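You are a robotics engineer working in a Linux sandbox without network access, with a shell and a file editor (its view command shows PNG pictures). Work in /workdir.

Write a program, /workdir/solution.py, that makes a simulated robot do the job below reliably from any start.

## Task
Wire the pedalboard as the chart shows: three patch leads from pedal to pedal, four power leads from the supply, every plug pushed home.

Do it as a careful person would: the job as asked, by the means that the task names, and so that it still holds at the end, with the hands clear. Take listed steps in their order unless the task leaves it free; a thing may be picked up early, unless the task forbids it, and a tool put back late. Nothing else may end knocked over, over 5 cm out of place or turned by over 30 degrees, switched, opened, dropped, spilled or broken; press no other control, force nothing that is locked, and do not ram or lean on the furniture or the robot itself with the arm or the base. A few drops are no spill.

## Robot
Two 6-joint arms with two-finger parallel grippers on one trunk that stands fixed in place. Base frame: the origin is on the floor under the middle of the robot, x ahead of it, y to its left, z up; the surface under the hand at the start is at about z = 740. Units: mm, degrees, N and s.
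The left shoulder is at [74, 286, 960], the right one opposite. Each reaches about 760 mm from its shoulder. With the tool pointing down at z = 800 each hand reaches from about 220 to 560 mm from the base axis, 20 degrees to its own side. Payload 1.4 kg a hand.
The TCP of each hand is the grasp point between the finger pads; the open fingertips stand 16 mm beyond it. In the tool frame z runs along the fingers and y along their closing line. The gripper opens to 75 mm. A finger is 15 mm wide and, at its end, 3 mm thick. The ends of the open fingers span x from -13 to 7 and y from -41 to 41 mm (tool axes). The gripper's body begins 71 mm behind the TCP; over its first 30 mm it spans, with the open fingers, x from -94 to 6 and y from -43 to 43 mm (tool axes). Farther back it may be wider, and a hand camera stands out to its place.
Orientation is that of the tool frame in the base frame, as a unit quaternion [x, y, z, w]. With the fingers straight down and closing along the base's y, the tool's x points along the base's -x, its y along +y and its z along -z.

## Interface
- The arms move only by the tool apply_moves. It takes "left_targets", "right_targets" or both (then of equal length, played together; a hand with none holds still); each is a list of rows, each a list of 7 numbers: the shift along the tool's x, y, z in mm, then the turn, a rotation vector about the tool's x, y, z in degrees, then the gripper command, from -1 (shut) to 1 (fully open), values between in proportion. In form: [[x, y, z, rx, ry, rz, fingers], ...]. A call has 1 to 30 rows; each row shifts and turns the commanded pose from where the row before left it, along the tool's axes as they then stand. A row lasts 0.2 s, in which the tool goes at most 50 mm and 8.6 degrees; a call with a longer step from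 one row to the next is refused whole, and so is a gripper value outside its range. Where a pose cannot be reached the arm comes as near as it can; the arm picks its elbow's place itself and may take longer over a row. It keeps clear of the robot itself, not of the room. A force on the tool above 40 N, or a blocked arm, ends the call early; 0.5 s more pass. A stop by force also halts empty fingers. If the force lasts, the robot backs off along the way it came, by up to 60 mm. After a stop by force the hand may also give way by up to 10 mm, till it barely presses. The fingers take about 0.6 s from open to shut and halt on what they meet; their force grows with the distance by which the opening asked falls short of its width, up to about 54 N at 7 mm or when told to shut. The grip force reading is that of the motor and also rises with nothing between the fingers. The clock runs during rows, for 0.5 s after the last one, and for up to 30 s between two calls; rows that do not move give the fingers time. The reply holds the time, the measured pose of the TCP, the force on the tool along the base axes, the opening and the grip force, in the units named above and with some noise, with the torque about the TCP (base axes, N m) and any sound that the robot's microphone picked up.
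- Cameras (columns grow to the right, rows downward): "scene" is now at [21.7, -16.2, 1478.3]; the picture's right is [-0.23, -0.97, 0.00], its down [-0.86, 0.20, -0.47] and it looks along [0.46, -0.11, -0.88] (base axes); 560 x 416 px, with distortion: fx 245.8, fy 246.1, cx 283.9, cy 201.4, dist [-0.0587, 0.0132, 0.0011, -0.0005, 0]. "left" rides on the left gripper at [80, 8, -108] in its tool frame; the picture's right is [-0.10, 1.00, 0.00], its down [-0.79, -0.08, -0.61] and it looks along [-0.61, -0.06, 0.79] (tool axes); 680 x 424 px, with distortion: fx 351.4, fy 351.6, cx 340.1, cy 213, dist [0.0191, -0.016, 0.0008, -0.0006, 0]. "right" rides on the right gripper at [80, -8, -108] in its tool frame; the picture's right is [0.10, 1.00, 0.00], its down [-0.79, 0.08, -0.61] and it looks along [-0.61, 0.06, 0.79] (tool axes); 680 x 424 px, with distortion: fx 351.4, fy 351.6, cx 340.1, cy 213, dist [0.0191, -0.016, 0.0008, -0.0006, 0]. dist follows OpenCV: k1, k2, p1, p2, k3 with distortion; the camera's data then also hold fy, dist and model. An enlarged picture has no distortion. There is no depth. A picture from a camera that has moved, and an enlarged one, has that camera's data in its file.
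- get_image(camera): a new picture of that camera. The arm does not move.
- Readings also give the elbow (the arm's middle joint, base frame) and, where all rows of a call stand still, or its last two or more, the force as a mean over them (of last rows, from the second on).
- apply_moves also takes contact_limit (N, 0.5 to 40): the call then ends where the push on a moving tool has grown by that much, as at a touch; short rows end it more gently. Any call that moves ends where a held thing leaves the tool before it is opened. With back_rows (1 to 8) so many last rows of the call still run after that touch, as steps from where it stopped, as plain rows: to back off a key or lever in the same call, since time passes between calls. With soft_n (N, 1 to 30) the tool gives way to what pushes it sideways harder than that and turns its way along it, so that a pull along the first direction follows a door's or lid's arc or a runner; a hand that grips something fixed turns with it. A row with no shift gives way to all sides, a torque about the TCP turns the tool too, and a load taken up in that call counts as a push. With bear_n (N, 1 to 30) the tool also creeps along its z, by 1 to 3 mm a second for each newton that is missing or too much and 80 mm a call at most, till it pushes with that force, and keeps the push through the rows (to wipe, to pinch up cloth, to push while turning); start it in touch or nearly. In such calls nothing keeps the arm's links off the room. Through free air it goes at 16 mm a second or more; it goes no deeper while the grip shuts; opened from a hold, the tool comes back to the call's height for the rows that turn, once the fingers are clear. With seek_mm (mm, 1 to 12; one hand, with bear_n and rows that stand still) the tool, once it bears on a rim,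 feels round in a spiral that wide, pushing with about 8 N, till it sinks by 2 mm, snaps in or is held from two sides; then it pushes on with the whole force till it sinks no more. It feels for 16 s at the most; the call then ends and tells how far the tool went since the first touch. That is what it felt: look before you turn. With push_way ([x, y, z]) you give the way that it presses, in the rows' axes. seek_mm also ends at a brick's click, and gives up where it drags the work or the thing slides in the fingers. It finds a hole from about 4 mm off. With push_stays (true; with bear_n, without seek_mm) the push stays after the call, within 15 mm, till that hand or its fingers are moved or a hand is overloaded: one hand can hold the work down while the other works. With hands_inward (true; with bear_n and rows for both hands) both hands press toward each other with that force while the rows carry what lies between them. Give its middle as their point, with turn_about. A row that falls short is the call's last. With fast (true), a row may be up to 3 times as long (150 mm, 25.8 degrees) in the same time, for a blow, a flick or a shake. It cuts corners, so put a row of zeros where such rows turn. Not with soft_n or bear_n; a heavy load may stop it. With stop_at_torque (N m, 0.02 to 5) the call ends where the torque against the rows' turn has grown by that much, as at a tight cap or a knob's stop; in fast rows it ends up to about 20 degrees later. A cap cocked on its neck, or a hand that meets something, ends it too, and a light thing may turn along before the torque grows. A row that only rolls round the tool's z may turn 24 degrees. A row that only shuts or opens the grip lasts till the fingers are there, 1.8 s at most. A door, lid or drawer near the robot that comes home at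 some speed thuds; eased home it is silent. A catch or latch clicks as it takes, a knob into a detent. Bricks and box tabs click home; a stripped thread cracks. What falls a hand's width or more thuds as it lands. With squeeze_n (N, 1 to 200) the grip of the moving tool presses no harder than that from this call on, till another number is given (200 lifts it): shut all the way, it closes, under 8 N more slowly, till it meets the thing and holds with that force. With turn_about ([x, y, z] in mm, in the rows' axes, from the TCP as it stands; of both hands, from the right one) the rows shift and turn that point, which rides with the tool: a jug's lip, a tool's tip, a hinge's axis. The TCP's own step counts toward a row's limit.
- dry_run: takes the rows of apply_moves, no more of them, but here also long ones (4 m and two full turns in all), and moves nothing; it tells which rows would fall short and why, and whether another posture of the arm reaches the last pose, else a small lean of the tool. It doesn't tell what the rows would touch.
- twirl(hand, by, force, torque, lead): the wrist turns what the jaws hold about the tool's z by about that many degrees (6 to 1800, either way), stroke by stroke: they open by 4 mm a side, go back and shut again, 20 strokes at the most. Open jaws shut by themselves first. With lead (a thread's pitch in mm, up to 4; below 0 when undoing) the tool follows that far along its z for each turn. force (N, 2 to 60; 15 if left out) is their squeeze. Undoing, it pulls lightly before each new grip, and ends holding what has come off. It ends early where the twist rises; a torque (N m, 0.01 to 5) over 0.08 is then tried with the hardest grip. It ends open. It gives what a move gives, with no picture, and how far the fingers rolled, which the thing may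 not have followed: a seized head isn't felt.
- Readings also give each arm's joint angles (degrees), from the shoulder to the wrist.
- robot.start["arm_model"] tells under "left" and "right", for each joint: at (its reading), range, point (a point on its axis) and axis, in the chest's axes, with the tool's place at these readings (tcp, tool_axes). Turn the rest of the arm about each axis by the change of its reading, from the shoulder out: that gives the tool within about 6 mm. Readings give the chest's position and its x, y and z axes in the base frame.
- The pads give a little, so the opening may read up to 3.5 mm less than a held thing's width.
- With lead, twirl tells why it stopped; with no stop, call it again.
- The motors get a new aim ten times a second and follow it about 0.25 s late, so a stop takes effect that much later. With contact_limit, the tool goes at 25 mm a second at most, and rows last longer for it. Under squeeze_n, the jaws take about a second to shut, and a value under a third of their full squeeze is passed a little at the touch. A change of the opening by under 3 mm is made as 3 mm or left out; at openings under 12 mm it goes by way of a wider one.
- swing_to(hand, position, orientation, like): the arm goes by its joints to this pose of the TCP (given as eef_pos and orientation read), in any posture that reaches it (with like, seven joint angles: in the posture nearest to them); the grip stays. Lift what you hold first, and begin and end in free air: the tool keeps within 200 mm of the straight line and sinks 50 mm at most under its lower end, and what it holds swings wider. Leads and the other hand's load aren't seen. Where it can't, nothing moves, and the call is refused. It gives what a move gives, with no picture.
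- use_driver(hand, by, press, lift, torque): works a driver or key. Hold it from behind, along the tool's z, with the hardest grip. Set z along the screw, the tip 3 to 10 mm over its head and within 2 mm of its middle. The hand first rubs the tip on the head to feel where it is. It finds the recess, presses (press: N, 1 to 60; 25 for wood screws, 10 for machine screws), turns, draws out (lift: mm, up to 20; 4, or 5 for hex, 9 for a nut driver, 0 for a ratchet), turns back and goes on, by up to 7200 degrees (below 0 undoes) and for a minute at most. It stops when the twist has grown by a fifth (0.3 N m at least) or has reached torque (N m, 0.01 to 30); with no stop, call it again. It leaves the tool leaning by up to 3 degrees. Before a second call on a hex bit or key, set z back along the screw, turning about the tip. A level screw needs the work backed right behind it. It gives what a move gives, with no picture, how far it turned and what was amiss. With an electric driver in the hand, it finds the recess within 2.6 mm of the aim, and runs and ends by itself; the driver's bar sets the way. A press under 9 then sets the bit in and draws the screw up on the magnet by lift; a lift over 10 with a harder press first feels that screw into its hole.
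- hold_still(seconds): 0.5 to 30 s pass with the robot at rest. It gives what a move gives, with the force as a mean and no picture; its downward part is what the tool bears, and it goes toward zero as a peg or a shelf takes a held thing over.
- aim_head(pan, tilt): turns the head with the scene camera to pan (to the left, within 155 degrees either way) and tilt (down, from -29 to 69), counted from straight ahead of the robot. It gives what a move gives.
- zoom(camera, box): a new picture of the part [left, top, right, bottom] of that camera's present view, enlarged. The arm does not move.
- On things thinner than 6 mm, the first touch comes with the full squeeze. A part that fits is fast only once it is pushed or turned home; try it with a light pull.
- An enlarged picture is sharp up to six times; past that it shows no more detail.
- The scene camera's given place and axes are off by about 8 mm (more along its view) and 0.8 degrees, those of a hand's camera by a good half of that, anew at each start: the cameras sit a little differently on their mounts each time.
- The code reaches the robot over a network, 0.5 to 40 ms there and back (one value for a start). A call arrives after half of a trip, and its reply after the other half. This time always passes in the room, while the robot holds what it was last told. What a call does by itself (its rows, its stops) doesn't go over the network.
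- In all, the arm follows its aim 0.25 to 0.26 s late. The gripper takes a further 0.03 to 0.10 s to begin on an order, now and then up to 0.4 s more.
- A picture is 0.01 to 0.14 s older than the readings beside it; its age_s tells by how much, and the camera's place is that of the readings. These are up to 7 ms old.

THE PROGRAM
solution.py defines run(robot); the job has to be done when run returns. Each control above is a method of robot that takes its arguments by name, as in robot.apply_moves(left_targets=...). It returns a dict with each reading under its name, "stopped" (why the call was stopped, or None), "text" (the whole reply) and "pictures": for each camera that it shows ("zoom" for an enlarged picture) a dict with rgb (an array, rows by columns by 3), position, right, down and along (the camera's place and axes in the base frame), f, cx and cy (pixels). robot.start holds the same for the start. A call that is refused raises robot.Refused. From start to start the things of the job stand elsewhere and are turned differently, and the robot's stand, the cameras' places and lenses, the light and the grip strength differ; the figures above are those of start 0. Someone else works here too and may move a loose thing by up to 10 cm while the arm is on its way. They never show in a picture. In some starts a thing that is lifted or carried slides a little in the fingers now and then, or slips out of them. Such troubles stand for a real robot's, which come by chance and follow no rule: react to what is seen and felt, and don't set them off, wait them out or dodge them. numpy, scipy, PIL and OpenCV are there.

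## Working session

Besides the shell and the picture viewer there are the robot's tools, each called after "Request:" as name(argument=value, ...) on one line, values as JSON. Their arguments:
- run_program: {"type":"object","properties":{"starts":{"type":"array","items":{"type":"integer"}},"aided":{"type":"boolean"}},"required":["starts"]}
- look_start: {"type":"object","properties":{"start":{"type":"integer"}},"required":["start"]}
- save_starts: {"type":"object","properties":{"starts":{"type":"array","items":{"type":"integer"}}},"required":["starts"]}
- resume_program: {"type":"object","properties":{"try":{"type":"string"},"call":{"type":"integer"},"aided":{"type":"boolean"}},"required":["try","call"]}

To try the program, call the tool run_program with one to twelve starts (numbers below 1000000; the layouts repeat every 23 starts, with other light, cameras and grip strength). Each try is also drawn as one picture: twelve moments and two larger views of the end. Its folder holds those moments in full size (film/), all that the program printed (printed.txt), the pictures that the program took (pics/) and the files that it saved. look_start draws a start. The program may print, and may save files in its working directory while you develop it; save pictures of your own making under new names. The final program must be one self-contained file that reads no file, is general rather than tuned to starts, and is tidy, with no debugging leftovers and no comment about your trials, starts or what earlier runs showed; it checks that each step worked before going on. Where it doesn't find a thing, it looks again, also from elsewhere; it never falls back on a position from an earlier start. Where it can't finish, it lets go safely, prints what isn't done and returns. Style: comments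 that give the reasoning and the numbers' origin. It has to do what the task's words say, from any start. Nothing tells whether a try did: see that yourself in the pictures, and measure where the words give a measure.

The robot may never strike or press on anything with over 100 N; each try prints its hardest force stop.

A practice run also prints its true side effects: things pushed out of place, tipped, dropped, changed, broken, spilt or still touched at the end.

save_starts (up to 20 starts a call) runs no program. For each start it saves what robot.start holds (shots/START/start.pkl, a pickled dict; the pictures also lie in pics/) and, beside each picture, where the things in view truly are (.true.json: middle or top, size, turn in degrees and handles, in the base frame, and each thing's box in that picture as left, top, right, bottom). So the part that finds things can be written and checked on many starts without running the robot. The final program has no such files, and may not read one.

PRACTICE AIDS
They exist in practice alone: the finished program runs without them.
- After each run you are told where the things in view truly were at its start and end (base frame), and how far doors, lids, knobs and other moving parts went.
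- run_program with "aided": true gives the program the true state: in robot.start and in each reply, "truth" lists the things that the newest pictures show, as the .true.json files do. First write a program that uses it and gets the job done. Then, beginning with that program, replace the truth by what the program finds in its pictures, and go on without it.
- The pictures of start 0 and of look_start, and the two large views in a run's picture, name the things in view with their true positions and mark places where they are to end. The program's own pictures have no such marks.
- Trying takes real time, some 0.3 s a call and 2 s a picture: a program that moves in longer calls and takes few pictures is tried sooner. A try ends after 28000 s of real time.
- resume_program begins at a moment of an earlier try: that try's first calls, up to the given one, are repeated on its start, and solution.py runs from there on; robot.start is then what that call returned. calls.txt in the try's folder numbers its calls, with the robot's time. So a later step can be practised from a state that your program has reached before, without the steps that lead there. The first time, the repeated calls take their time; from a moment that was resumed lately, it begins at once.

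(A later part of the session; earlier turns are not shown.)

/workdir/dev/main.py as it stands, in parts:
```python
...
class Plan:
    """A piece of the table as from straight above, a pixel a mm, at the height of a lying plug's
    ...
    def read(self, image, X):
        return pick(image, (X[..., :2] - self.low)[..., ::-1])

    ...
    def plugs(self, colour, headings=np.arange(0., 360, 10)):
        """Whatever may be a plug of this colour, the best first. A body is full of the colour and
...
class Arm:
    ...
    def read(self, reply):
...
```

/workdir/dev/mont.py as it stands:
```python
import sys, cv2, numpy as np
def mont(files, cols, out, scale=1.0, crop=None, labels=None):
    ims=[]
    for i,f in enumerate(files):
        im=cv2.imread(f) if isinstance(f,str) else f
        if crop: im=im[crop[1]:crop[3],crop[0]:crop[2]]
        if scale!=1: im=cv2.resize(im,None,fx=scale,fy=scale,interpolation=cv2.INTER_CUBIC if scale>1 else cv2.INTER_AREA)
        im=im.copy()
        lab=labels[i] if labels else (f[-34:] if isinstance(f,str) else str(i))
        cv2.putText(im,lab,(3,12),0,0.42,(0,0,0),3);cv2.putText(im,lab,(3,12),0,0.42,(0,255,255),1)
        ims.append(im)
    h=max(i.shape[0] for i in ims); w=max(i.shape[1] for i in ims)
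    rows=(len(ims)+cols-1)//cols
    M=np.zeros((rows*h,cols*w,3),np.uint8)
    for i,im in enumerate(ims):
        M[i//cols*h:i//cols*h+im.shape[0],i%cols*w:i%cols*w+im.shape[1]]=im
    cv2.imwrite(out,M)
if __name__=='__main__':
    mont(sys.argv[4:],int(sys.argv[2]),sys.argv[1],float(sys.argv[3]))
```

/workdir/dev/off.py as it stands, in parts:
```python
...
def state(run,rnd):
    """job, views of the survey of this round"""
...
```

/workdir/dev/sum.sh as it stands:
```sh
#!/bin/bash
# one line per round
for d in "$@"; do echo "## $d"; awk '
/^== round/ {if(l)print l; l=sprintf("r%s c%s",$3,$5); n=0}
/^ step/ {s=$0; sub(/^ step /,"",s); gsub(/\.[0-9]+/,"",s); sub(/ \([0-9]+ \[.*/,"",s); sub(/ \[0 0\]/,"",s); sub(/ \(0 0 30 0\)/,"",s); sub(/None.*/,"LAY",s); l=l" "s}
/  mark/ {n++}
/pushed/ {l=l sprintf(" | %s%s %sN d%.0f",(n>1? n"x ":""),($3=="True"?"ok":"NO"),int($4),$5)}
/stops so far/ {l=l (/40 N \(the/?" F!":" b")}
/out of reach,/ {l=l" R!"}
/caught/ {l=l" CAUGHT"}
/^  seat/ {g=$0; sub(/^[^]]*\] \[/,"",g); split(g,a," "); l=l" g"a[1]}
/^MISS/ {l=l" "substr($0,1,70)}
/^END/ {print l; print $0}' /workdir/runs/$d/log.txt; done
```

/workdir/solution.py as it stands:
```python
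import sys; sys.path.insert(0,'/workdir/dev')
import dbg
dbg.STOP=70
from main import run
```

```bash
cd /workdir/dev; sed -n 331,644p p4.py
```

```text
            # Or its cable may hold it up: nose on the table, or all of it in the air.
            for height, pitch in ((4, 18), (9, 34), (19, 30), (29, 25)):
                ends = np.outer((1, -1), towards(plug.heading)) * kind.body / 2
                front, rear = eye.drop(flat + ends, lying + height + np.array([-1, 1]) * np.sin(pitch * RAD) * kind.body / 2)
                if shows((front + rear) / 2) > .45:
                    fits.append(fitted((front + rear) / 2, about(EZ, bearing(front - rear)) @ about(EY, pitch)))
        if not fits:
            raise Miss('it no longer lies where it was seen')
        return max(fits, key=lambda fit: fit[0])[1:]

    def close_on(self, grasp, middle, axes):
        """Brings the fingers down round a plug in this pose, and shuts them."""
        arm, kind, heading = grasp.arm, grasp.kind, bearing(axes[:, 0])
        by_cable = kind.grip > kind.body
        middle = middle + (axes[:, 0] - towards(heading)) * (kind.body / 2 - kind.grip)     # as if level at the pads
        p, R = grip_pose(kind, middle, heading, *grasp.style)
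        q, margin = arm.solve(p, R, arm.q)
        if margin < 1:        # the last joint is at its limit: stay a little more askew
            R = about(EZ, -arm.side * np.sign(q[5]) * (1 - max(margin, -8))) @ R
        detour = [(p + grasp.aside + height * EZ, R) for height in (HOVER + 14, 19) if grasp.aside.any()]
        arm.send(arm.route(*detour, (p + 19 * EZ, R)))
        arm.settle(p + 14 * EZ, R, 2, 3)
        left = arm.settle(p, R, 1.5, 2)
        dbg.log('  down', left @ about(EZ, heading), arm.reply[arm.name + '_force'])  #DBG
        if left[2] < -4.5:
            raise Miss('a finger came down on something')
        if pitch_of(axes) > STEEP:      # in a light grip it turns level when it is set down on the table
            arm.grip(0, squeeze=2)
            caught, sink = arm.opening > kind.width - 2.5, (middle[2] - TABLE - kind.width / 2) * EZ
            if not caught:
                arm.grip(opening_for(kind, grasp.style.skew))
            left = arm.settle(p - sink, R, 1, 4)
            middle, axes = middle - sink - left * caught, about(EZ, heading)
            dbg.log('  flatten', caught, arm.opening, sink[2], left)  #DBG
        elif (by_cable or grasp.style.lean) and not grasp.style.lift:      # the tips have to slide on the table
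            arm.nudge(p - 6 * EZ, R)
        arm.grip(0)
        dbg.log('  grip', arm.opening, (arm.pose()[0] - p) @ about(EZ, heading))  #DBG
        # The pads give about 1 mm. A cable is too thin to tell; the next look shows if it has come along.
        if not by_cable and not kind.width - 2.5 < arm.opening < kind.width + 1:
            raise Miss(f'the fingers closed at {arm.opening:.1f} mm, not on the plug alone')
        p, R = arm.pose()
        along = axes[:, 0] @ R * [1, 0, 1]
        along /= norm(along)
        across = EY * -np.sign(along[0])
        return Hold(kind, (middle + (towards(heading) - axes[:, 0]) * (kind.body / 2 - kind.grip) - p) @ R * [1, 0, 1],
                    np.array([along, across, np.cross(along, across)]).T)

    def check_hold(self, arm, hold):
        """Measures the plug between the fingers; their flat pads leave it free only in their plane."""
        kind = hold.kind
        if arm.opening < kind.width - 2.5:
            raise Miss('the plug has slipped out')
        view = arm.in_tool(arm.zoom(body_corners(*hold, 7)))
        middle, axes, _ = fit_plug(view, kind._replace(width=kind.held), *hold[1:], (2, .7, 2), (1.5, 4, .7))
        dbg.log('  hold', (middle - hold.middle) @ hold.axes, rotv(hold.axes.T @ axes) / RAD, dbg.LAST[1], 'at', middle @ posture(0.).T, arm.opening)  #DBG
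        # Its distance, told by its size alone, is no surer than what was known before.
        return Hold(kind, view.p + (middle - view.p) * (1 + norm(hold.middle - view.p) / norm(middle - view.p)) / 2, axes)

    def let_go(self, arm, kind):
        arm.grip(kind.width + 9)
        p, R = arm.pose()
        arm.go((p + 20 * EZ, R), (np.r_[p[:2], CARRY + 10], R))

    def lay(self, arm, kind, p, R):
        """Sets the held plug down with the tool in this pose."""
        arm.carry((np.r_[p[:2], CARRY], R), (p + 10 * EZ, R))
        arm.settle(p + EZ, R, 2, 1)
        self.let_go(arm, kind)

    # Putting a plug in.

    def sight(self, arm, socket):
        """Where the arm has to reckon this socket's mouth, by what its own camera shows."""
        mouth = SOCKETS[socket] * EY
        for again in (False, True):
            view, seen = arm.look()
            if seen:
                target = view.p + view.R @ seen.R.T @ (mouth - seen.p)
                dbg.log('  target', target - mouth)  #DBG
                if again or norm(target - mouth) < 3:
                    return target
            if not again:
                self.watch()
        raise Miss(f'the hand camera does not see {socket}')

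    def insert(self, arm, hold, socket):
        """From above the socket, with a plug in the hand, until it is in."""
        # The mouth guides a pin from 2 mm off. The height is the least sure, so after a miss that
        # is varied first.
        drives = 0
        for i, (dy, dz) in enumerate(((0, 0), (0, 0), (0, -1.6), (0, 1.6), (1.6, 0), (-1.6, 0), (0, -3.2), (0, 3.2))):
            if i in (0, 1, 4):
                mouth = self.sight(arm, socket)
            hold = self.check_hold(arm, hold)
            tip, R = hold.aligned()
            target = mouth + (0, dy, dz)
            if i == 0:
                arm.go((target + (-16, 0, 18) - R @ tip, R), (target - 9 * EX - R @ tip, R))
            arm.settle(target - 5.5 * EX - R @ tip, R, 1.5, 3)
            for depth in (-4, -2.5, -1):      # small steps, in which no joint has to turn back
                arm.nudge(target + depth * EX - R @ tip, R)
                dbg.log('     step', depth, arm.pose()[0] + arm.pose()[1] @ tip - target)  #DBG
            dbg.mark(self, arm, hold, target, socket)  #DBG
            push = Push(arm, hold, target)
            if push.enter():
                if self.seat(push, socket):
                    return
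                drives += 1
            arm.go((target - 8 * EX - R @ tip, R))
            if drives == 2:       # it gave way but didn't go in: the plug isn't held as it seems
                break
        raise Miss(f'the pin did not find {socket}')

    def seat(self, push, socket):
        """Drives the plug in as far as it goes, and notes how far that is. False if it isn't in at all."""
        self.seated[socket] = 3
        if socket in self.snapped:      # a plug snaps only once, and the rest of its way is easy
            push.drive(15.5)
            self.seated[socket] = HOME
            self.snapped[socket] += 1
        elif push.drive(28):
            self.seated[socket] = HOME
            self.snapped[socket] = 0
        elif ((depth := push.depth()) > 15 and push.kind is PATCH) or push.holds():
            self.seated[socket] = np.clip(push.kind.pin - depth, 3, push.kind.pin - 3)
            push.press(0, 0, 0)
        else:
            del self.seated[socket]
        if push.bracing:
            self.withdraw(push.arm.other)
        return socket in self.seated

    def gauge(self, arm, socket):
        """Measures and notes how far the plug in this socket stands out. Gives the socket's mouth."""
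        kind, mouth = TAKES[socket], self.sight(arm, socket)
        expected = mouth - (kind.body / 2 + self.seated[socket]) * EX
        middle, axes, _, view = self.measure(arm, kind, expected, np.eye(3), (2.5, .7, 2.5), (10, 2, 1.5))
        pin = view.drop(middle + axes[:, 0] * (kind.body / 2 + 3), mouth[2])     # the body may droop, the pin can't
        gap = 3 - (pin - mouth)[0]
        bare = (norm(find_marks(arm.in_room(arm.wide), 3)[0] - SOCKETS[socket] * EY) < 1).any()     # the socket's ring shows
        dbg.log('  seat', socket, middle - mouth + kind.body / 2 * EX, np.r_[-gap, (pin - mouth)[1], bare], rotv(axes) / RAD, dbg.LAST[1])  #DBG
        if bare or gap > 5:
            self.snapped.pop(socket, None)
        # With each further push it is likelier that the measure is off than that the plug is.
        home = socket in self.snapped and gap < HOME * (1 + self.snapped[socket])
        self.seated[socket] = 0 if home else np.clip(gap, HOME, kind.pin)
        return mouth

    def push_home(self, arm, socket):
        """Takes hold of a plug that stands out of its socket, and pushes it home. The grip is 2 mm
        farther back than usual, so that the fingers surely don't meet the pedal first."""
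        kind, style = TAKES[socket], Style(0., 0., STYLES[socket_costs(arm, socket).argmin(), 2], 0.)
        grasp = Grasp(arm, kind._replace(grip=kind.grip + 2), style, np.zeros(3))
        p, R = grip_pose(kind, np.array([-kind.body / 2 - self.seated[socket], SOCKETS[socket], 0]), 0., *style)
        arm.width = opening_for(kind, 0)
        arm.go((np.r_[p[:2], 70], R), (p + HOVER * EZ, R), swing=True)
        mouth = self.gauge(arm, socket)
        if not (gap := self.seated[socket]):
            return
        try:
            hold = self.close_on(grasp, mouth - (kind.body / 2 + gap) * EX, np.eye(3))._replace(kind=kind)
        except Miss:
            if arm.opening < kind.width - 2.5:       # the plug has fallen out
                del self.seated[socket]
                self.snapped.pop(socket, None)
            raise
        p, R = arm.pose()
        if not self.seat(Push(arm, hold, (p + R @ hold.aligned()[0]) * [0, 1, 1] + mouth * EX), socket):
            self.insert(arm, hold, socket)
        if gap < 1:       # it looked home and has borne the hardest push, so its snap went unheard
            self.snapped.setdefault(socket, 0)
            self.seated[socket] = HOME
        self.let_go(arm, kind)
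        self.gauge(arm, socket)

    def inspect(self):
        """Looks at all plugs once more, for the later work may have drawn one out."""
        for arm in self.arms:
            arm.width = 75
            for y in (208 * arm.side, 76 * arm.side):
                arm.go((np.array([-45, y, 65]), posture(0.)), swing=True)
                for socket in self.seated:
                    if abs(SOCKETS[socket] - y) < 62:
                        self.gauge(arm, socket)
            self.park(arm)

    # The whole job.

    def perform(self, step, eye):
        arm = step.grasp.arm
        hold = self.take(step.lead.colour, step.plug, step.grasp, eye)
        self.tries.append(step.socket or step.lead.colour)
        p, R = arm.pose()
        if step.grasp.aside.any():
            arm.carry((p + 7 * EZ, R), (p + step.grasp.aside + 7 * EZ, R))
        p = p + step.grasp.aside
        if step.socket is None:
            arm.carry((np.r_[p[:2], CARRY], R))
            self.lay(arm, hold.kind, *step.way[0])
            return
        arm.carry((p + 25 * EZ, R))
        hold = self.check_hold(arm, hold)
        arm.carry((np.r_[p[:2], CARRY], R), *step.way)
        self.insert(arm, hold, step.socket)
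        self.tries.clear()
        self.let_go(arm, hold.kind)
        self.gauge(arm, step.socket)

    def withdraw(self, arm):
        p, R = arm.pose()
        arm.send(arm.arc(arm.aim, arm.solve(np.r_[p[:2], max(p[2] + 10, 80)], R, arm.q)[0]))
        self.park(arm)

    def put_down(self, arm, planner, step):
        """Lays a held plug down. One whose lead is half in goes back to where it lay. Any other stays
        close by, for its stiff cable would push other leads off the table if it were drawn back."""
        kind, (p, R) = step.grasp.kind, arm.pose()
        if p[0] > STAGE and p[2] < CARRY - 10:
            arm.go((p - 8 * EX, R), (np.r_[STAGE, p[1], CARRY], R))
            p, R = arm.pose()
        if step.lead.socket:
            lying = np.r_[step.plug.middle[:2], TABLE + kind.width / 2] + step.grasp.aside
            return self.lay(arm, kind, *grip_pose(kind, lying, step.plug.heading, *step.grasp.style))
        dx, dy, turn = corners(np.arange(0, -121, -20), np.arange(-60, 61, 30), (0, -30, 30, -60, 60)).T
        places, Q = np.c_[min(p[0], STAGE) + dx, p[1] + dy, 0 * dx + TABLE + 18], about(EZ, turn) @ R
        blocked = (arm.solve(places, Q, arm.q)[1] < 1) | hits_board(places, Q, 22, self.seated)
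        i = np.argmin(np.hypot(dx, dy) / 40 + np.abs(turn) / 30 + 6 * planner.under_arch(places, heading_of(Q)) + NEVER * blocked)
        self.lay(arm, kind, places[i], Q[i])

    def clear(self):
        """Opens the fingers, and takes both arms off the table."""
        for arm in self.arms:
            for _ in range(3):
                try:
                    if arm.pose()[0][2] < 150 or arm.width == 0:
                        arm.grip(max(arm.width, 22))
                        self.withdraw(arm)
                    break
                except Miss as why:
                    print(f'{arm.name} arm: {why}')

    def next_plug(self):
        """Looks the table over, and takes the best step that it finds."""
        for views in self.outlooks():
            planner = Planner(self, views[0], *self.survey(views))
            if steps := planner.steps():
                break
        else:
            if not self.misses:
                return False
            self.misses.clear()
            raise Miss('only steps that have failed before are left')
        step, arm = steps[0], steps[0].grasp.arm
        dbg.step(self, steps)  #DBG
        self.leads = [lead for lead in planner.leads if lead is not step.lead]
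        try:
            self.perform(step, planner.eye)
            self.park(arm)
        except Miss:
            self.misses.append((arm, pads_on(step.grasp.kind, *step.plug[:2])))
            if arm.width == 0 and arm.opening > 3 and arm.pose()[0][2] > TABLE + 28 and step.socket not in self.seated:
                self.put_down(arm, planner, step)
            raise
        return True

    def wire(self):
        for arm in self.arms:
            self.park(arm)
        self.locate_board()
        for arm in self.arms:
            self.calibrate(arm)
        self.work()

    def work(self):
        pushes, inspected = [], False
        for _ in range(100):
            dbg.checkpoint(self)  #DBG
            pushes = [socket for socket in pushes if socket in self.seated]
            socket = next((socket for socket, gap in self.seated.items() if gap and pushes.count(socket) < 5), None)
            try:
                if socket:
                    pushes.append(socket)
                    arm = min(self.arms, key=lambda arm: socket_costs(arm, socket).min() - np.sign(arm.side * SOCKETS[socket]) * 5)
                    self.watch()
                    self.push_home(arm, socket)
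                    self.park(arm)
                elif len(self.seated) < len(TAKES):
                    inspected = False
                    if not self.next_plug():
                        print('No loose plug can be taken.')
                        return
                elif not inspected:
                    self.inspect()
                    inspected = True
                else:
                    return
            except (Miss, self.robot.Refused) as why:
                print(f'Once more, for {why}')
                dbg.log('MISS', why)  #DBG
                self.clear()


def run(robot):
    job = Job(robot)
    job = dbg.begin(job)  #DBG
    try:
        job.wire()
    except (Miss, robot.Refused) as why:
        print(f'Stopped: {why}')
        job.clear()
    open_sockets = [socket for line in CHART for socket in line[1:] if job.seated.get(socket) != 0]
    print('Not done: ' + ', '.join(open_sockets) if open_sockets else 'All seven leads are in.')
    dbg.end(job)  #DBG
```

```bash
cd /workdir/dev; ./sum.sh 054_start223 | cut -c1-220 | head -120
```

```text
## 054_start223
r1 c27 14 orange [-193 -267] -93 right REVERB IN | ok 15N d31 g0.2
r2 c71 1 orange [-174 -141] 138 right (-8 0 20 0) DELAY OUT  | ok 13N d32 g0.2
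r3 c115 18 orange [-172 307] 88 left (0 0 20 0) DRIVE OUT | ok 18N d34 g0.2
r4 c166 0 orange [-175 150] -142 left PHASE IN  | ok 13N d34 g0.1
r5 c213 17 blue [-227 -195] -90 left (-8 0 30 0) LAY
r6 c235 17 blue [-198 -192] -97 right (8 0 20 0) DELAY IN | ok 10N d31 g-0.4
r7 c281 16 blue [-227 81] 90 left TUG 81 (180 -25 30 0) LAY F! MISS stopped in row 1 (left hand): the force on the tool passed its li
r8 c296 17 blue [-234 80] 95 left TUG 96 (180 -25 30 0) LAY
r9 c315 19 blue [-241 78] 100 right TUG 96 (0 -25 30 0) LAY
r10 c335 21 blue [-246 78] 104 right TUG 96 (0 -25 30 0) LAY
r11 c354 23 blue [-249 78] 104 right TUG 96 (0 -25 30 0) LAY
r12 c373 25 blue [-248 78] 104 right TUG 96 (0 -25 30 0) LAY
r13 c393 27 blue [-249 79] 104 right TUG 96 (0 -25 30 0) LAY
r14 c413 29 blue [-241 80] 100 right TUG 96 (0 -25 30 0) LAY
r15 c432 31 blue [-247 79] 104 right TUG 96 (0 -25 30 0) LAY
r16 c452 33 blue [-240 81] 100 right TUG 96 (0 -25 30 0) LAY
r17 c471 35 blue [-235 80] 96 right TUG 96 (0 -25 30 0) LAY
r18 c490 37 blue [-248 78] 104 right TUG 96 (0 -25 30 0) LAY
r19 c509 39 blue [-245 80] 104 right TUG 96 (0 -25 30 0) LAY
r20 c528 41 blue [-246 80] 104 right TUG 96 (0 -25 30 0) LAY
r21 c547 43 blue [-241 80] 100 right TUG 96 (0 -25 30 0) LAY
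r22 c568 45 blue [-250 78] 106 right TUG 96 (0 -25 30 0) LAY
r23 c588 47 blue [-316 21] 152 right TUG 156 (-8 0 30 0) LAY
r24 c608 3 blue [-136 131] 79 right (0 0 30 2) PHASE OUT  | ok 10N d33 g0.4
r25 c650 3 black [-54 68] 81 right REVERB 9V | ok 10N d12 g0.1
r26 c700 2 black [-150 -82] 62 right supply 4  | ok 10N d11 g-0.1
r27 c740 6 white [-129 -324] -92 right DELAY 9V | ok 10N d10 g0.0
r28 c789 0 white [-171 -56] 105 right supply 3  | ok 10N d11 g-0.1
r29 c827 8 white [-30 315] 76 left (-8 0 30 0) PHASE 9V F! | ok 13N d10 g0.2
r30 c877 1 white [-182 38] -113 left supply 2  | ok 15N d11 g-0.6
r31 c917 g-0.4
r32 c923 8 black [-131 324] 93 left (-8 0 30 0) DRIVE 9V | ok 13N d12 g0.1
r33 c975 4 black [-150 73] -66 left [0 20] supply 1  | ok 15N d13 g0.5
r34 c1016 g-1.0 g0.0 g0.1 g0.6 g0.2 g0.1 g0.3 g0.1 g0.1 g0.2 g-0.2 g-0.2 g0.2 g0.0
r35 c1050 g-0.1
r36 c1056
END calls 1056 t 1517.60 real 2693.02 cpu 137.10
```

```bash
cd /workdir/dev; cat > t223.py <<'EOF'
from off import *
ims=[];labs=[]
for r in (5,7,8,9):
    job,vs=state('054_start223',r)
    plan=Plan(vs,np.array([-330,-430]),np.array([90,430]))
    print(r,[(p.middle[:2].round(),round(p.heading),round(p.score,2), round(float(plan.read(plan.off_table,p.middle)),2)) for p in plan.plugs('blue')])
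    sl=(slice(30,170),slice(430+60,430+220))
    a=plan.rgb[sl][::-1,::-1,::-1]; m=np.uint8(plan.masks['blue'][sl][::-1,::-1]*255)
    ims+= [cv2.resize(a,None,fx=3,fy=3,interpolation=cv2.INTER_CUBIC),cv2.resize(np.dstack([m]*3),None,fx=3,fy=3,interpolation=cv2.INTER_NEAREST)]; labs+=[str(r),'blue']
mont(ims,4,'m1.png',labels=labs)
EOF
python t223.py; grep -n "lead blue" /workdir/runs/054_start223/log.txt | head -20
```

```text
5 [(array([-227., -195.]), -90, 1.19, 0.0), (array([-228.,  -14.]), 111, 0.58, 0.21), (array([-224., -148.]), 79, 0.58, 0.0)]
7 [(array([ -19., -114.]), -8, 0.67, 0.17), (array([-199.,  -40.]), 151, 0.55, 0.0)]
8 [(array([ -19., -114.]), -8, 0.66, 0.18)]
9 [(array([ -19., -114.]), -9, 0.67, 0.17), (array([-230.,   30.]), -93, 0.6, 0.47), (array([-176.,  -52.]), -22, 0.57, 0.0)]
18: lead blue None 6 (([-228.0 -195.0] -92 1.17) ([-213.0 144.0] 87 0.96))
75: lead blue None 6 (([-227.0 -196.0] -91 1.19) ([-213.0 144.0] 88 0.95))
130: lead blue None 6 (([-227.0 -196.0] -91 1.19) ([-213.0 144.0] 88 0.96))
189: lead blue None 4 (([-227.0 -196.0] -91 1.19) ([-214.0 144.0] 85 1.02))
245: lead blue None 40 (([-227.0 -195.0] -90 1.19))
273: lead blue None 8 (([-199.0 -192.0] -97 1.19) ([-216.0 138.0] 97 0.83))
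327: lead blue DELAY IN 50 ()
347: lead blue DELAY IN 50 ()
369: lead blue DELAY IN 50 ()
392: lead blue DELAY IN 50 ()
414: lead blue DELAY IN 50 ()
436: lead blue DELAY IN 50 ()
459: lead blue DELAY IN 50 ()
482: lead blue DELAY IN 50 ()
504: lead blue DELAY IN 50 ()
527: lead blue DELAY IN 50 ()
549: lead blue DELAY IN 50 ()
571: lead blue DELAY IN 50 ()
593: lead blue DELAY IN 50 ()
615: lead blue DELAY IN 50 ()
```

View /workdir/dev/m1.png

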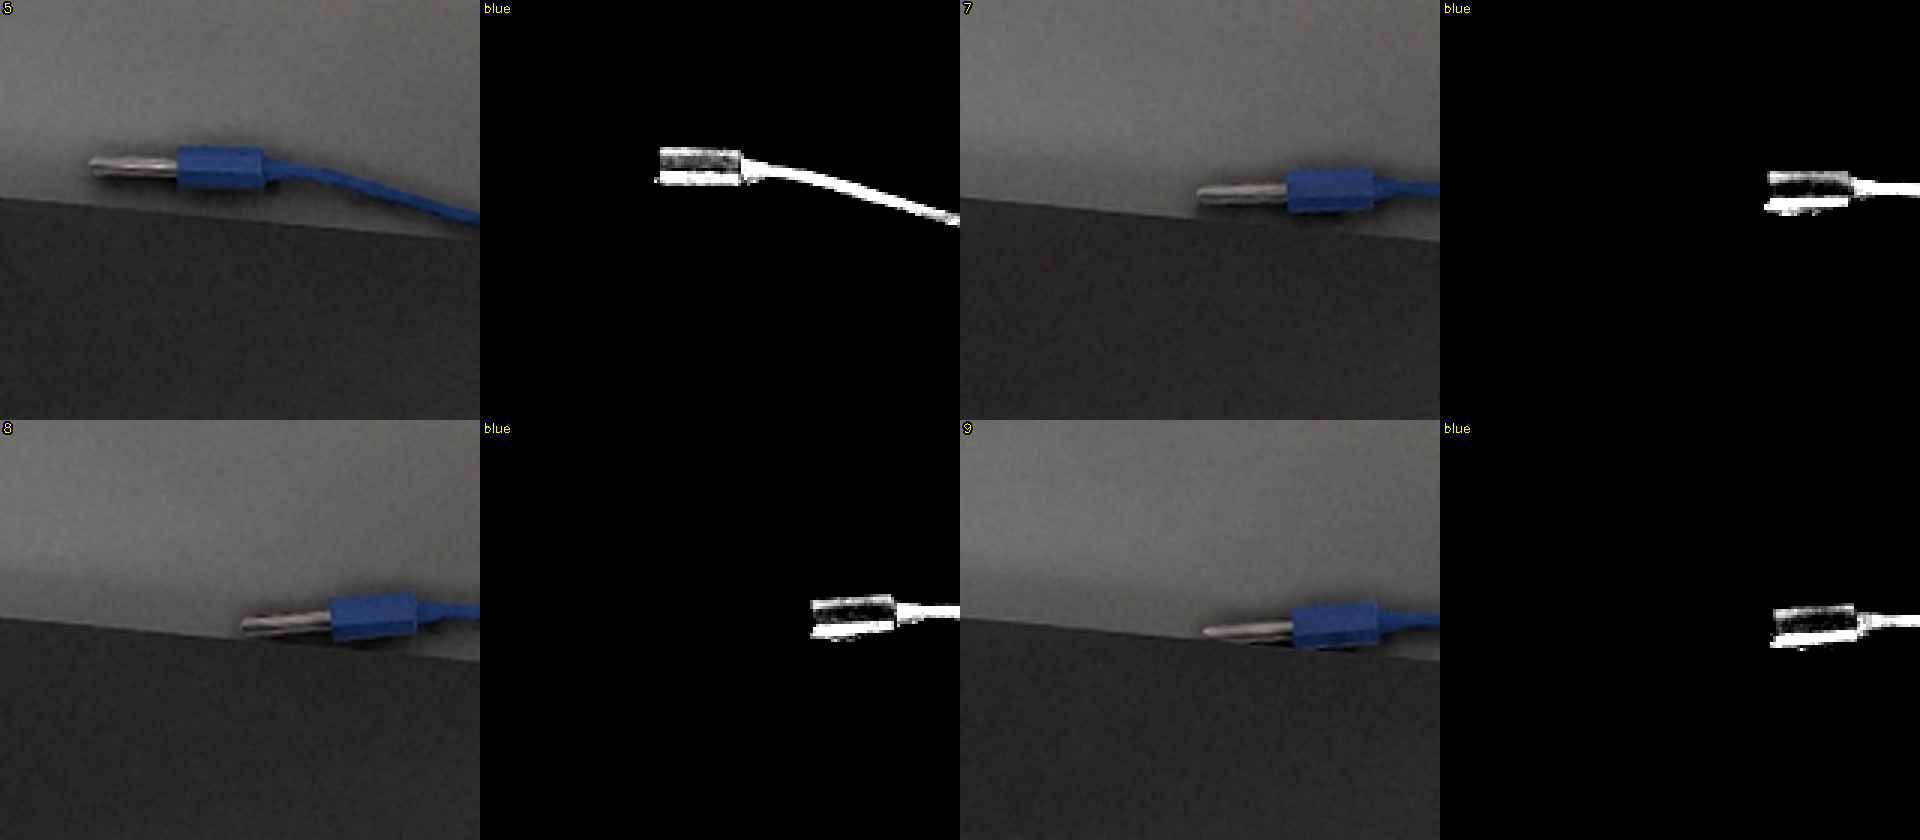

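```bash
cd /workdir/dev; for f in p1 p2 p3 p4; do cp $f.py $f.054; done; cat ed.py; cat build.sh; ls /workdir/runs | sed 's/_start.*//' | sort | uniq -c | tail -15; du -sh /workdir/runs; df -h /workdir | tail -1; ls /workdir/dev/*.py
```

```text
def sub(f,a,b):
    f='/workdir/dev/'+f; s=open(f).read(); assert s.count(a)==1,(f,s.count(a),a); open(f,'w').write(s.replace(a,b))
def between(f,a,b,new):
    f='/workdir/dev/'+f; s=open(f).read(); assert s.count(a)==1,(f,s.count(a),a); i=s.index(a); j=s.index(b,i) if b else len(s); open(f,'w').write(s[:i]+new+s[j:])
#!/bin/bash
# build.sh [python lines for the dev wrapper]  |  build.sh final
cd /workdir; cat dev/p1.py dev/p2.py dev/p3.py dev/p4.py > dev/main.py
if [ "$1" = final ]; then grep -v '#DBG$' dev/main.py > solution.py
else printf "import sys; sys.path.insert(0,'/workdir/dev')\nimport dbg\n$1\nfrom main import run\n" > solution.py; fi
      1 040
      1 041
      2 042
      1 043
      1 044
      1 045
      4 046
     12 047
      1 048
     12 049
     12 050
      1 051
      1 052
     12 053
     12 054
13G	/workdir/runs
/dev/vda        252G   15G   68G  18% /
/workdir/dev/arm.py
/workdir/dev/ba1.py
/workdir/dev/cal1.py
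/workdir/dev/cal2.py
/workdir/dev/cal3.py
/workdir/dev/cal4.py
/workdir/dev/dbg.py
/workdir/dev/depth.py
/workdir/dev/e1.py
/workdir/dev/ed.py
/workdir/dev/edge.py
/workdir/dev/fc.py
/workdir/dev/final_050.py
/workdir/dev/find.py
/workdir/dev/hv.py
/workdir/dev/kin.py
/workdir/dev/lab.py
/workdir/dev/lib.py
/workdir/dev/lint.py
/workdir/dev/main.py
/workdir/dev/mont.py
/workdir/dev/off.py
/workdir/dev/ortho.py
/workdir/dev/p1.py
/workdir/dev/p2.py
/workdir/dev/p3.py
/workdir/dev/p4.py
/workdir/dev/pl.py
/workdir/dev/rec.py
/workdir/dev/sc.py
/workdir/dev/seats.py
/workdir/dev/seats2.py
/workdir/dev/seats3.py
/workdir/dev/seats4.py
/workdir/dev/t1.py
/workdir/dev/t10.py
/workdir/dev/t11.py
/workdir/dev/t12.py
/workdir/dev/t13.py
/workdir/dev/t14.py
/workdir/dev/t15.py
/workdir/dev/t16.py
/workdir/dev/t17.py
/workdir/dev/t2.py
/workdir/dev/t223.py
/workdir/dev/t3.py
/workdir/dev/t4.py
/workdir/dev/t5.py
/workdir/dev/t6.py
/workdir/dev/t7.py
/workdir/dev/t8.py
/workdir/dev/t9.py
/workdir/dev/trk.py
/workdir/dev/x1.py
/workdir/dev/x10.py
/workdir/dev/x11.py
/workdir/dev/x12.py
/workdir/dev/x13.py
/workdir/dev/x14.py
/workdir/dev/x2.py
/workdir/dev/x3.py
/workdir/dev/x4.py
/workdir/dev/x5.py
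/workdir/dev/x6.py
/workdir/dev/x7.py
/workdir/dev/x8.py
/workdir/dev/x9.py
```

```bash
cd /workdir/dev; cat p2.py; cat dbg.py
```

```text
# ---------------------------------------------------------------------------------------------
# An arm: where it truly is, and how to bring it somewhere.

class Arm:
    JOINTS = [0, 1, 3, 4, 5, 6]       # of the seven readings; the third joint is fixed
    # The joints give way like springs; these figures come from the readings under known loads.
    STIFFNESS = np.array([80, 80, 80, 10, 10, 10]) * RAD    # N m per degree, from aim to reading
    FLEX = np.array([0, 0, 0, .3, .7, 0])                   # degrees per N m that no reading shows
    FRICTION = np.array([.12, .25, .25, .3, .22, .15])      # degrees by which a joint stops short, at least
    PLAY = np.array([.12, .02, .01, .01, .04, .03])         # backlash, degrees either way
    # What differs from start to start, with its spread: the six joints' zeros, the camera's shift
    # and turn on its mount, the arm's shift and turn against the board, and the wrist's two flexes.
    SPREAD = np.r_[1, .8, .8, 2.5, 2.5, 3, [4.5] * 3, [.4] * 3, [12] * 3, .3, .4, 1.5, .15, .4]
    # The robot keeps these points of the hand (body, camera, fingers) ahead of or over the upper
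    # front edge of the plate that its arms stand on. Both are fitted to what dry_run refuses.
    BULK = np.r_[corners((-78, 6), (-40, 40), (-55, -90, -120)), corners((74,), (3, 13), (-101, -124)),
                 corners((-37, 6), (-33, 33), (-30,)), corners((0,), (-16, 16), (16,))]
    PLATE = np.array([184, 0, 870])

    def __init__(self, robot, board, name):
        self.robot, self.board, self.name = robot, board, name
        self.side = 1 if name == 'left' else -1
        model, chest = robot.start['arm_model'][name], np.array(robot.start['chest position'])
        self.zero, self.limits, points, axes = (np.array(model[key])[self.JOINTS] for key in ('at', 'range', 'point', 'axis'))
        self.points, self.axes = points + chest, axes / norm(axes)[:, None]
        self.tcp, self.tool = model['tcp'] + chest, rotm(rotv(np.array(model['tool_axes']).T))
        self.errors, self.doubt = np.zeros(20), np.diag(self.SPREAD ** 2)
        self.errors[18:] = .3, .9
        self.q, self.play = self.zero, np.zeros(6)
        self.read(robot.start)
        self.commanded, self.aim, self.width = self.reading, self.q, 75.
        self.other, self.snaps = None, 0

    def read(self, reply):
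        self.reply = reply
        self.reading = (np.array(reply[self.name + '_eef_pos'], float),
                        Rotation.from_quat(reply[self.name + '_orientation']).as_matrix())
        q = np.array(reply[self.name + '_joint angles'])[self.JOINTS]
        p, _, points, axes = self.chain(q)      # the joints read to 0.1 degrees only; the TCP's reading is finer
        slopes = np.cross(axes, p - points) * RAD
        q = q + slopes @ np.linalg.solve(slopes.T @ slopes + 5 * np.eye(3), self.reading[0] - p)
        self.q, self.play = q, np.clip(self.play - (q - self.q), -self.PLAY, self.PLAY)
        self.opening = reply[self.name + '_gripper_width']

    def chain(self, q):
        """As the robot reckons it, in the base frame: TCP, tool axes, the joints' points and axes."""
        turns = rotm(self.axes * ((q - self.zero) * RAD)[..., None])
        R, shift, points, axes = np.broadcast_to(np.eye(3), q.shape[:-1] + (3, 3)), 0, [], []
        for i in range(6):
            points.append(R @ self.points[i] + shift)
            axes.append(R @ self.axes[i])
            R = R @ turns[..., i, :, :]
            shift = points[-1] - R @ self.points[i]
        return R @ self.tcp + shift, R @ self.tool, np.stack(points, -2), np.stack(axes, -2)

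    def load(self, q):
        """The torque (N m) of the hand's 1.3 kg on the fourth and fifth joints."""
        _, R, points, axes = self.chain(q)
        centre = (.35 * points[..., 4, :] + .95 * points[..., 5, :] + 30 * R[..., 2]) / 1.3
        return (np.cross(centre[..., None, :] - points[..., 3:5, :], -1.3 * 9.81e-3 * EZ) * axes[..., 3:5, :]).sum(-1)

    def model(self, q):
        """The same as `chain`, but as it truly is, and in the board's frame."""
        true = q + self.errors[:6]
        true[..., 3:5] += self.load(q) * self.errors[18:]
        p, R, points, axes = self.chain(true)
        turn = self.board.turn.T @ rotm(self.errors[15:18] * RAD) @ self.board.axes.T
        shift = (self.errors[12:15] - self.board.shift) @ self.board.turn - turn @ self.board.origin
        return p @ turn.T + shift, turn @ R, points @ turn.T + shift, axes @ turn.T

    def pose(self, pushing=False):
        """Where the tool is."""
        flex = self.FLEX * self.STIFFNESS * (self.aim - self.q) if pushing else 0
        return self.model(self.q + self.play - flex)[:2]

    def solve(self, p, R, q=None):
        """Joint angles for tool poses, and their margins (-99: out of reach)."""
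        p = np.broadcast_to(p, np.broadcast_shapes(np.shape(p), R.shape[:-1]))
        if q is None:
            azimuth = bearing(p - self.model(self.q)[2][0])
            q = np.stack(np.broadcast_arrays(-self.side * azimuth, 30, 100, 40, 90,
                                             self.side * wrap(heading_of(R) - azimuth)), -1)
        q = np.array(np.broadcast_to(q, p.shape[:-1] + (6,)), float)
        for _ in range(16):
            at, Q, points, axes = self.model(q)
            error = np.concatenate([p - at, 200 * rotv(R @ back(Q))], -1)    # a turn counts at 200 mm
            if norm(error).max() < .03:
                break
            slopes = np.concatenate([np.cross(axes, at[..., None, :] - points), 200 * axes], -1)
            step = np.linalg.solve(slopes @ back(slopes) + 25 * np.eye(6), slopes @ error[..., None])[..., 0] / RAD
            q += step / np.maximum(np.abs(step).max(-1, keepdims=True) / 20, 1)
            q[..., 2] = np.maximum(q[..., 2], 5)      # the elbow stays bent the one way
        return q, np.where(norm(error) < .5, self.margin(q), -99)

    def margin(self, q):
        """Degrees left to the nearest joint's end; or, if fewer, half the mm left to the robot's plate."""
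        p, R = self.chain(q)[:2]
        room = (p[..., None, :] + self.BULK * [1, self.side, 1] @ back(R) - self.PLATE)[..., ::2].max(-1).min(-1)
        return np.minimum(np.minimum(q - self.limits[:, 0], self.limits[:, 1] - q).min(-1), room / 2)

    # Seeing. Each picture of the board corrects the errors, as in a Kalman filter.

    def picture(self, box=None):
        """A picture whose camera pose is the one given with it, in the tool's frame."""
        view = View(self.robot.zoom(camera=self.name, box=box) if box else self.robot.get_image(camera=self.name))
        R = self.chain(self.q)[1]
        return view.at((view.p - self.reading[0]) @ R, R.T @ view.R)

    def in_tool(self, picture, errors=None):
        errors = self.errors if errors is None else errors
        turn = rotm(errors[9:12] * RAD)
        return picture.at(turn @ picture.p + errors[6:9], turn @ picture.R)

    def in_room(self, picture):
        (p, R), view = self.pose(), self.in_tool(picture)
        return view.at(p + R @ view.p, R @ view.R)

    def zoom(self, X):
        """An enlarged picture round points of the tool's frame."""
        return self.picture(self.in_tool(self.wide).box(X))

    def slopes(self, view):
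        """How each of the errors shifts and turns the camera."""
        def turning(axes, pivots):
            return np.hstack([np.cross(axes, view.p - pivots), axes]) * RAD

        def shifting(axes):
            return np.hstack([axes, 0 * axes])

        p, R, points, axes = self.model(self.q)
        joints, first = turning(axes, points), self.board.turn
        return np.vstack([joints, shifting(R.T), turning(R.T, p), shifting(first),
                          turning(first, (self.errors[12:15] - self.board.shift) @ first),
                          joints[3:5] * self.load(self.q)[:, None]]).T

    def learn(self, misfit, noise):
        """One update of the filter. `misfit` gives measured minus expected, and the latter's slopes."""
        before = self.errors
        for _ in range(4):
            error, slopes = misfit()
            gain = self.doubt @ slopes.T @ np.linalg.inv(slopes @ self.doubt @ slopes.T + noise)
            self.errors = before + gain @ (error + slopes @ (self.errors - before))
        self.doubt = self.doubt - gain @ slopes @ self.doubt

    def look(self):
        """A whole picture, placed by the model; and placed by the board's marks (None if too few show)."""
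        self.wide = self.picture()
        view = self.in_room(self.wide)
        noise = np.diag(np.repeat([.35, .1 * RAD], 3) ** 2)       # what the model leaves unexplained
        doubt = np.diag(self.slopes(view) @ self.doubt @ self.slopes(view).T + noise)
        spread, turn = np.sqrt(doubt[:3].sum()), np.sqrt(doubt[3:].sum()) / RAD
        seen, marks, info = resect(view, spread, turn, (32, 10, 3) if turn > 1 else (8, 3))
        if marks < (10 if turn > 1 else 5):
            dbg.log('  no marks', self.name, marks)  #DBG
            return view, None

        def misfit():
            now = self.in_room(self.wide)
            return np.r_[seen.p - now.p, rotv(seen.R @ now.R.T)], self.slopes(now)

        noise = noise + np.linalg.inv(info + np.diag([.01] * 3 + [100] * 3))
        error, slopes = misfit()
        e0 = error  #DBG
        chi = error @ np.linalg.solve(slopes @ self.doubt @ slopes.T + noise, error)  #DBG
        if error @ np.linalg.solve(slopes @ self.doubt @ slopes.T + noise, error) < 100:    # else the board has moved
            self.learn(misfit, noise)
        dbg.log('  look', self.name, marks, e0[:3], e0[3:] / RAD, 'res', misfit()[0][:3], round(chi))  #DBG
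        return self.in_room(self.wide), seen

    def learn_fingertips(self, pictures):
        """The board shows where the camera is, the wide open fingers how it sits on the hand."""
        right = np.array([(-27, 37.5, -10), (-7, 37.5, 16), (5, 37.5, 16), (5, 40.3, 16), (4.9, 44.1, -8)])
        fingers = np.array([right, right[::-1] * [1, -1, 1]])

        def middles(errors):
            return self.in_tool(self.wide, errors).project(fingers).mean(1).ravel()

        def misfit():
            shifts = [find_finger(pictures, outline) for outline in self.in_tool(self.wide).project(fingers)]
            moved = np.array([middles(self.errors + .01 * e) for e in np.eye(20)])
            return np.ravel(shifts), (moved - middles(self.errors)).T / .01

        before = self.errors, self.doubt
        e0 = misfit()[0]  #DBG
        self.learn(misfit, .5 ** 2 * np.eye(4))
        dbg.log('  tips', self.name, e0, misfit()[0], before[0][6:12], self.errors[6:12])  #DBG
        if norm(misfit()[0]) < 1.5 and np.abs(self.errors[9:12]).max() < 1.5:
            return True
        self.errors, self.doubt = before      # no place of the camera explains both fingers
        return False

    # Moving. Moves are planned in joint angles, so the arm's aim is known at all times.

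    def legs(self, qs):
        """The shifts and turns, in the tool's axes, from the commanded pose through these postures."""
        p, R = (np.concatenate([[now], then]) for now, then in zip(self.commanded, self.chain(np.array(qs))))
        return np.hstack([apply(back(R[:-1]), np.diff(p, axis=0)), rotv(back(R[:-1]) @ R[1:]) / RAD])

    def send(self, qs, others=None, **options):
        """Takes the arm through these postures; and, in step with it, the other arm through those."""
        moves = {self: qs, self.other: others} if others else {self: qs}
        legs = {arm: arm.legs(moves[arm]) for arm in moves}
        counts = np.max([norm(each.reshape(-1, 2, 3)) / (49, 8.5) for each in legs.values()], (0, 2)).astype(int) + 1   # a row's limits
        rows = {arm: np.array([[*leg[:3] @ rotm(leg[3:] * RAD * i / n) / n, *leg[3:] / n, arm.width / 37.5 - 1]
                               for leg, n in zip(legs[arm], counts) for i in range(n)]) for arm in moves}
        for i in range(0, counts.sum(), 30):
            reply = self.robot.apply_moves(**{arm.name + '_targets': rows[arm][i:i + 30].tolist() for arm in moves}, **options)
            dbg.reply(reply)  #DBG
            self.read(reply)
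            self.other.read(reply)
            self.snaps += 'snap' in reply['text']
            if reply['stopped'] or 'out of reach' in reply['text']:
                self.regain()
                self.other.regain()
                raise Miss(reply['stopped'] or f'the {self.name} arm fell short')
        for arm in moves:
            arm.commanded, arm.aim = arm.chain(moves[arm][-1])[:2], moves[arm][-1]

    def regain(self):
        """Sets the commanded pose to where the hand is, after a move that ended elsewhere."""
        here, q = self.reading, self.q
        try:
            self.read(self.robot.swing_to(hand=self.name, position=self.reply[self.name + '_eef_pos'],
                                          orientation=self.reply[self.name + '_orientation'],
                                          like=self.reply[self.name + '_joint angles']))
        except self.robot.Refused as why:
            print(f'{self.name} arm: {why}')
        self.commanded, self.aim = here, q

    def arc(self, q0, q1, step=40):
        """From one posture to another by the joints."""
        (p0, p1), _, _, _ = self.model(np.array([q0, q1]))
        n = int(max(1.15 * norm(p1 - p0) / step, np.abs(q1 - q0).max() / 6)) + 1
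        return list(np.linspace(q0, q1, n + 1)[1:])

    def line(self, q0, p1, R1, step=25):
        """From a posture to a pose in a straight line; where that can't be, in an arch or by the joints."""
        q1, margin = self.solve(p1, R1)
        if margin < -1:
            raise Miss(f'out of the {self.name} arm\'s reach')
        p0, R0 = self.model(q0)[:2]
        turn = wrap(heading_of(R1) - heading_of(R0))
        turn += 360 * np.round((self.turn(q0, q1) - turn) / 360)
        rest = rotv(R0.T @ about(EZ, -turn) @ R1)
        n = int(max(norm(p1 - p0) / step, (abs(turn) + norm(rest) / RAD) / 6)) + 1
        t = np.arange(1, n + 1)[:, None] / n
        for arch in (0, 20, 45):
            qs, margins = self.solve(p0 + t * (p1 - p0) + arch * np.sin(np.pi * t) * EZ,
                                     about(EZ, turn * t[:, 0]) @ R0 @ rotm(rest * t), q0 + t * (q1 - q0))
            if margins.min() >= min(0, self.margin(q0), margin) - .1:
                return list(qs)
        return self.arc(q0, q1, step)

    def turn(self, q0, q1):
        """About how far, and which way round, the hand turns between two postures."""
        return self.side * ((q1 - q0)[..., 5] - (q1 - q0)[..., 0])

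    def route(self, *poses, swing=False):
        qs = self.arc(self.aim, self.solve(*poses[0])[0]) if swing else self.line(self.aim, *poses[0])
        for pose in poses[1:]:
            qs += self.line(qs[-1], *pose)
        return qs

    def lag(self):
        """How far the hand is held back from its aim. Friction and weight explain up to 10 mm."""
        return norm(self.commanded[0] - self.reading[0])

    def go(self, *poses, swing=False):
        """Through these poses in free air; with `swing`, by the joints to the first."""
        qs = self.route(*poses, swing=swing)
        self.send(qs + qs[-1:])
        if self.lag() > 35:
            dbg.log('  short', self.aim - self.q)  #DBG
            self.regain()
            raise Miss(f'the {self.name} arm did not get where it was sent')

    def carry(self, *poses):
        """Like `go`, with a lead in the hand. Should its cable catch, the soft arm would pull with
        about 10 N more for each 50 mm, so it goes in such stretches, and back if it is held."""
        qs = [self.aim] + self.route(*poses)
        legs = self.legs(qs)
        ends = [*np.flatnonzero(np.diff(np.cumsum(norm(legs[:, :3]) + norm(legs[:, 3:])) // 60)) + 1, len(qs) - 1]
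        for start, end in zip([0] + ends, ends):
            self.send(qs[start + 1:end + 1] or qs[-1:])
            dbg.lags.append(round(self.lag()))  #DBG
            if self.lag() > 22:
                dbg.log('  caught', self.pose()[0], self.commanded[0] - self.reading[0], self.reply[self.name + '_force'])  #DBG
                self.send(qs[end::-1])
                raise Miss('its cable has caught on something')
        dbg.log('  lags', dbg.lags); dbg.lags.clear()  #DBG

    def nudge(self, p, R):
        """A short move that makes up for friction and backlash. A joint that goes on the same way
        will lag as it does now; one that turns back will lag on the other side."""
        short = self.solve(p, R, self.q)[0] - self.q - self.play
        way, lag = np.tanh(short / .1), self.aim - self.q
        slack = np.maximum(self.FRICTION - np.sign(short) * lag, 0) + self.PLAY + np.sign(short) * self.play
        aim = np.clip(self.aim + short + way * slack, *(self.limits + [1, -1]).T)
        self.send(self.arc(self.aim, aim, 10) + [aim])

    def settle(self, p, R, within, tries):
        """Brings the tool exactly to a pose close by. Gives what is left of the way."""
        for _ in range(tries):
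            at, Q = self.pose()
            dbg.log('     settle', p - at, rotv(R @ Q.T) / RAD)  #DBG
            if norm(p - at) < within and norm(rotv(R @ Q.T)) < RAD:
                break
            self.nudge(p, R)
        return p - self.pose()[0]

    def give(self, q, point, force):
        """How far the joints give when the tool presses on a point with this force. The wrist is so
        soft that a plain push of 12 N would tip the hand by 20 degrees; to push straight, each
        joint has to be aimed so far beyond its place."""
        points, axes = self.model(q)[2:]
        return np.cross(axes, point - points) @ force / 1000 * (1 / self.STIFFNESS + self.FLEX)

    def grip(self, width, squeeze=200):
        self.width = width
        self.send([self.aim] * 3, squeeze_n=squeeze)

"""Recording for development only."""
import pickle, time, copy, os, sys, numpy as np, cv2
np.set_printoptions(precision=1,suppress=True,linewidth=220,legacy='1.25')
lags=[]; ON=False; forecast={}; N=[0]; T0=time.time(); F=None; CALLS=[0]; NOW=[0]; RESUME=None; STOP=99; ROUND=[0]
def fmt(a):
    if isinstance(a,(float,np.floating)): return '%.2f'%a
    if isinstance(a,(list,tuple)): return '('+' '.join(map(fmt,a))+')'
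    if isinstance(a,np.ndarray): return '['+' '.join('%.1f'%x for x in a.ravel())+']'
    return str(a)
def log(*a):
    s=' '.join(map(fmt,a))
    if F: F.write(s+'\n'); F.flush()
    elif not ON: print(s)
def pack(v):
    v=copy.copy(v); v.rgb=cv2.imencode('.png',v.rgb)[1]; return v
def unpack(v):
    v=copy.copy(v); v.rgb=cv2.imdecode(v.rgb,1); return v
def save(tag,x):
    if not ON: return
    N[0]+=1; pickle.dump(x,open('d%03d_%s.pkl'%(N[0],tag),'wb')); log('   <d%03d>'%N[0])
class Rec:
    def __init__(s,r): s.r=r; s.start=r.start; s.Refused=r.Refused
    def __getattr__(s,n):
        def f(**k):
            CALLS[0]+=1; r=getattr(s.r,n)(**k); NOW[0]=r.get('t',NOW[0]); return r
        return f
def attach(job,robot):
    job.robot=robot
    for a in job.arms: a.robot=robot
def begin(job):
    global ON,F
    ON=True; F=open('log.txt','w'); robot=Rec(job.robot)
    if RESUME:
        fresh=job; job,CALLS[0]=pickle.load(open(RESUME,'rb')); job.wire=job.work
        for k,v in fresh.__dict__.items(): job.__dict__.setdefault(k,v)
    attach(job,robot); return job
def end(job): log('END calls',CALLS[0],'t',NOW[0],'real',time.time()-T0,'cpu',time.process_time()); print('calls',CALLS[0],'real',round(time.time()-T0))
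def checkpoint(job):
    if not ON: return
    ROUND[0]+=1
    r=job.robot; attach(job,None); w=job.__dict__.pop('wire',None)
    for a in job.arms: a.reply={k:v for k,v in a.reply.items() if k!='pictures'}
    pickle.dump((job,CALLS[0]),open('ck%03d.pkl'%CALLS[0],'wb')); attach(job,r)
    log('== round',ROUND[0],'call',CALLS[0],'t',NOW[0],'real',time.time()-T0)
    if ROUND[0]>STOP: raise sys.modules[type(job).__module__].Miss('debug stop')
def mark(job,*a):
    if not ON: return
    r=job.robot; attach(job,None); w=job.__dict__.pop('wire',None)
    for x in job.arms: x.reply={k:v for k,v in x.reply.items() if k!='pictures'}
    pickle.dump((job,CALLS[0],a),open('mk%03d.pkl'%CALLS[0],'wb')); attach(job,r); log('  mark',CALLS[0])
def load(robot,f):
    global ON,F
    ON=True; F=open('log.txt','w'); job,CALLS[0],a=pickle.load(open(f,'rb')); attach(job,Rec(robot)); return (job,*a)
def reply(r):
    x=[l for l in r['text'].split('\n') if l and not l.startswith(('left','right','t:','chest','head')) and (r['stopped'] or not l.startswith('(stops so') or 'heard' in l)]
    x=[l for l in x if r['stopped'] or not l.startswith('stops so')]+[l for l in r['text'].split('\n') if 'reach' in l]
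    if x: log('  !',x)
LAST=[None,None]
def fit(view,*a):
    LAST[:]=a[-2:]
    if ON: save('fit',(pack(view),*a))
def hover(plan,plug,near):
    log('  near',[((p.middle-plug.middle)[:2],p.heading-plug.heading,p.score) for p in near]); save('hover',(plan.rgb,plan.low,plug,near))
def push(force,tip,rot,arm): log('    F',force,tip,rot,np.array(arm.reply[arm.name+'_force']))
def survey(job,plan,leads,views):
    if not ON: return
    save('survey',([pack(v) for v in views],dict(job.seated),leads))
    im=plan.rgb[...,::-1].copy()
    for l in leads:
        for p in l.course[::2]:
            i,j=np.round(p[:2]-plan.low).astype(int)
            if 0<=i<im.shape[0] and 0<=j<im.shape[1]: im[i,j]=(0,255,0)
        for p in l.plugs:
            a=(p.middle[:2]-plan.low)[::-1]; d=np.array([np.sin(np.radians(p.heading)),np.cos(np.radians(p.heading))])
            cv2.line(im,tuple(map(int,a)),tuple(map(int,a+d*22)),(255,0,255),1)
    cv2.imwrite('plan%02d.png'%ROUND[0],im[::-1,::-1])
def step(job,steps):
    for s in steps[:3]:
        log(' step' if s is steps[0] else '    or',s.cost,s.lead.colour,s.plug.middle[:2],s.plug.heading,s.grasp.arm.name,*(["TUG",s.grasp.kind.grip] if s.grasp.kind.grip>20 else []),s.grasp.style,s.grasp.aside[:2],s.socket,(s.way[-1][0],np.degrees(np.arctan2(-s.way[-1][1][0,1],s.way[-1][1][1,1]))) if s.socket is None else forecast.get(id(s.way),''))
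    forecast.clear()
```

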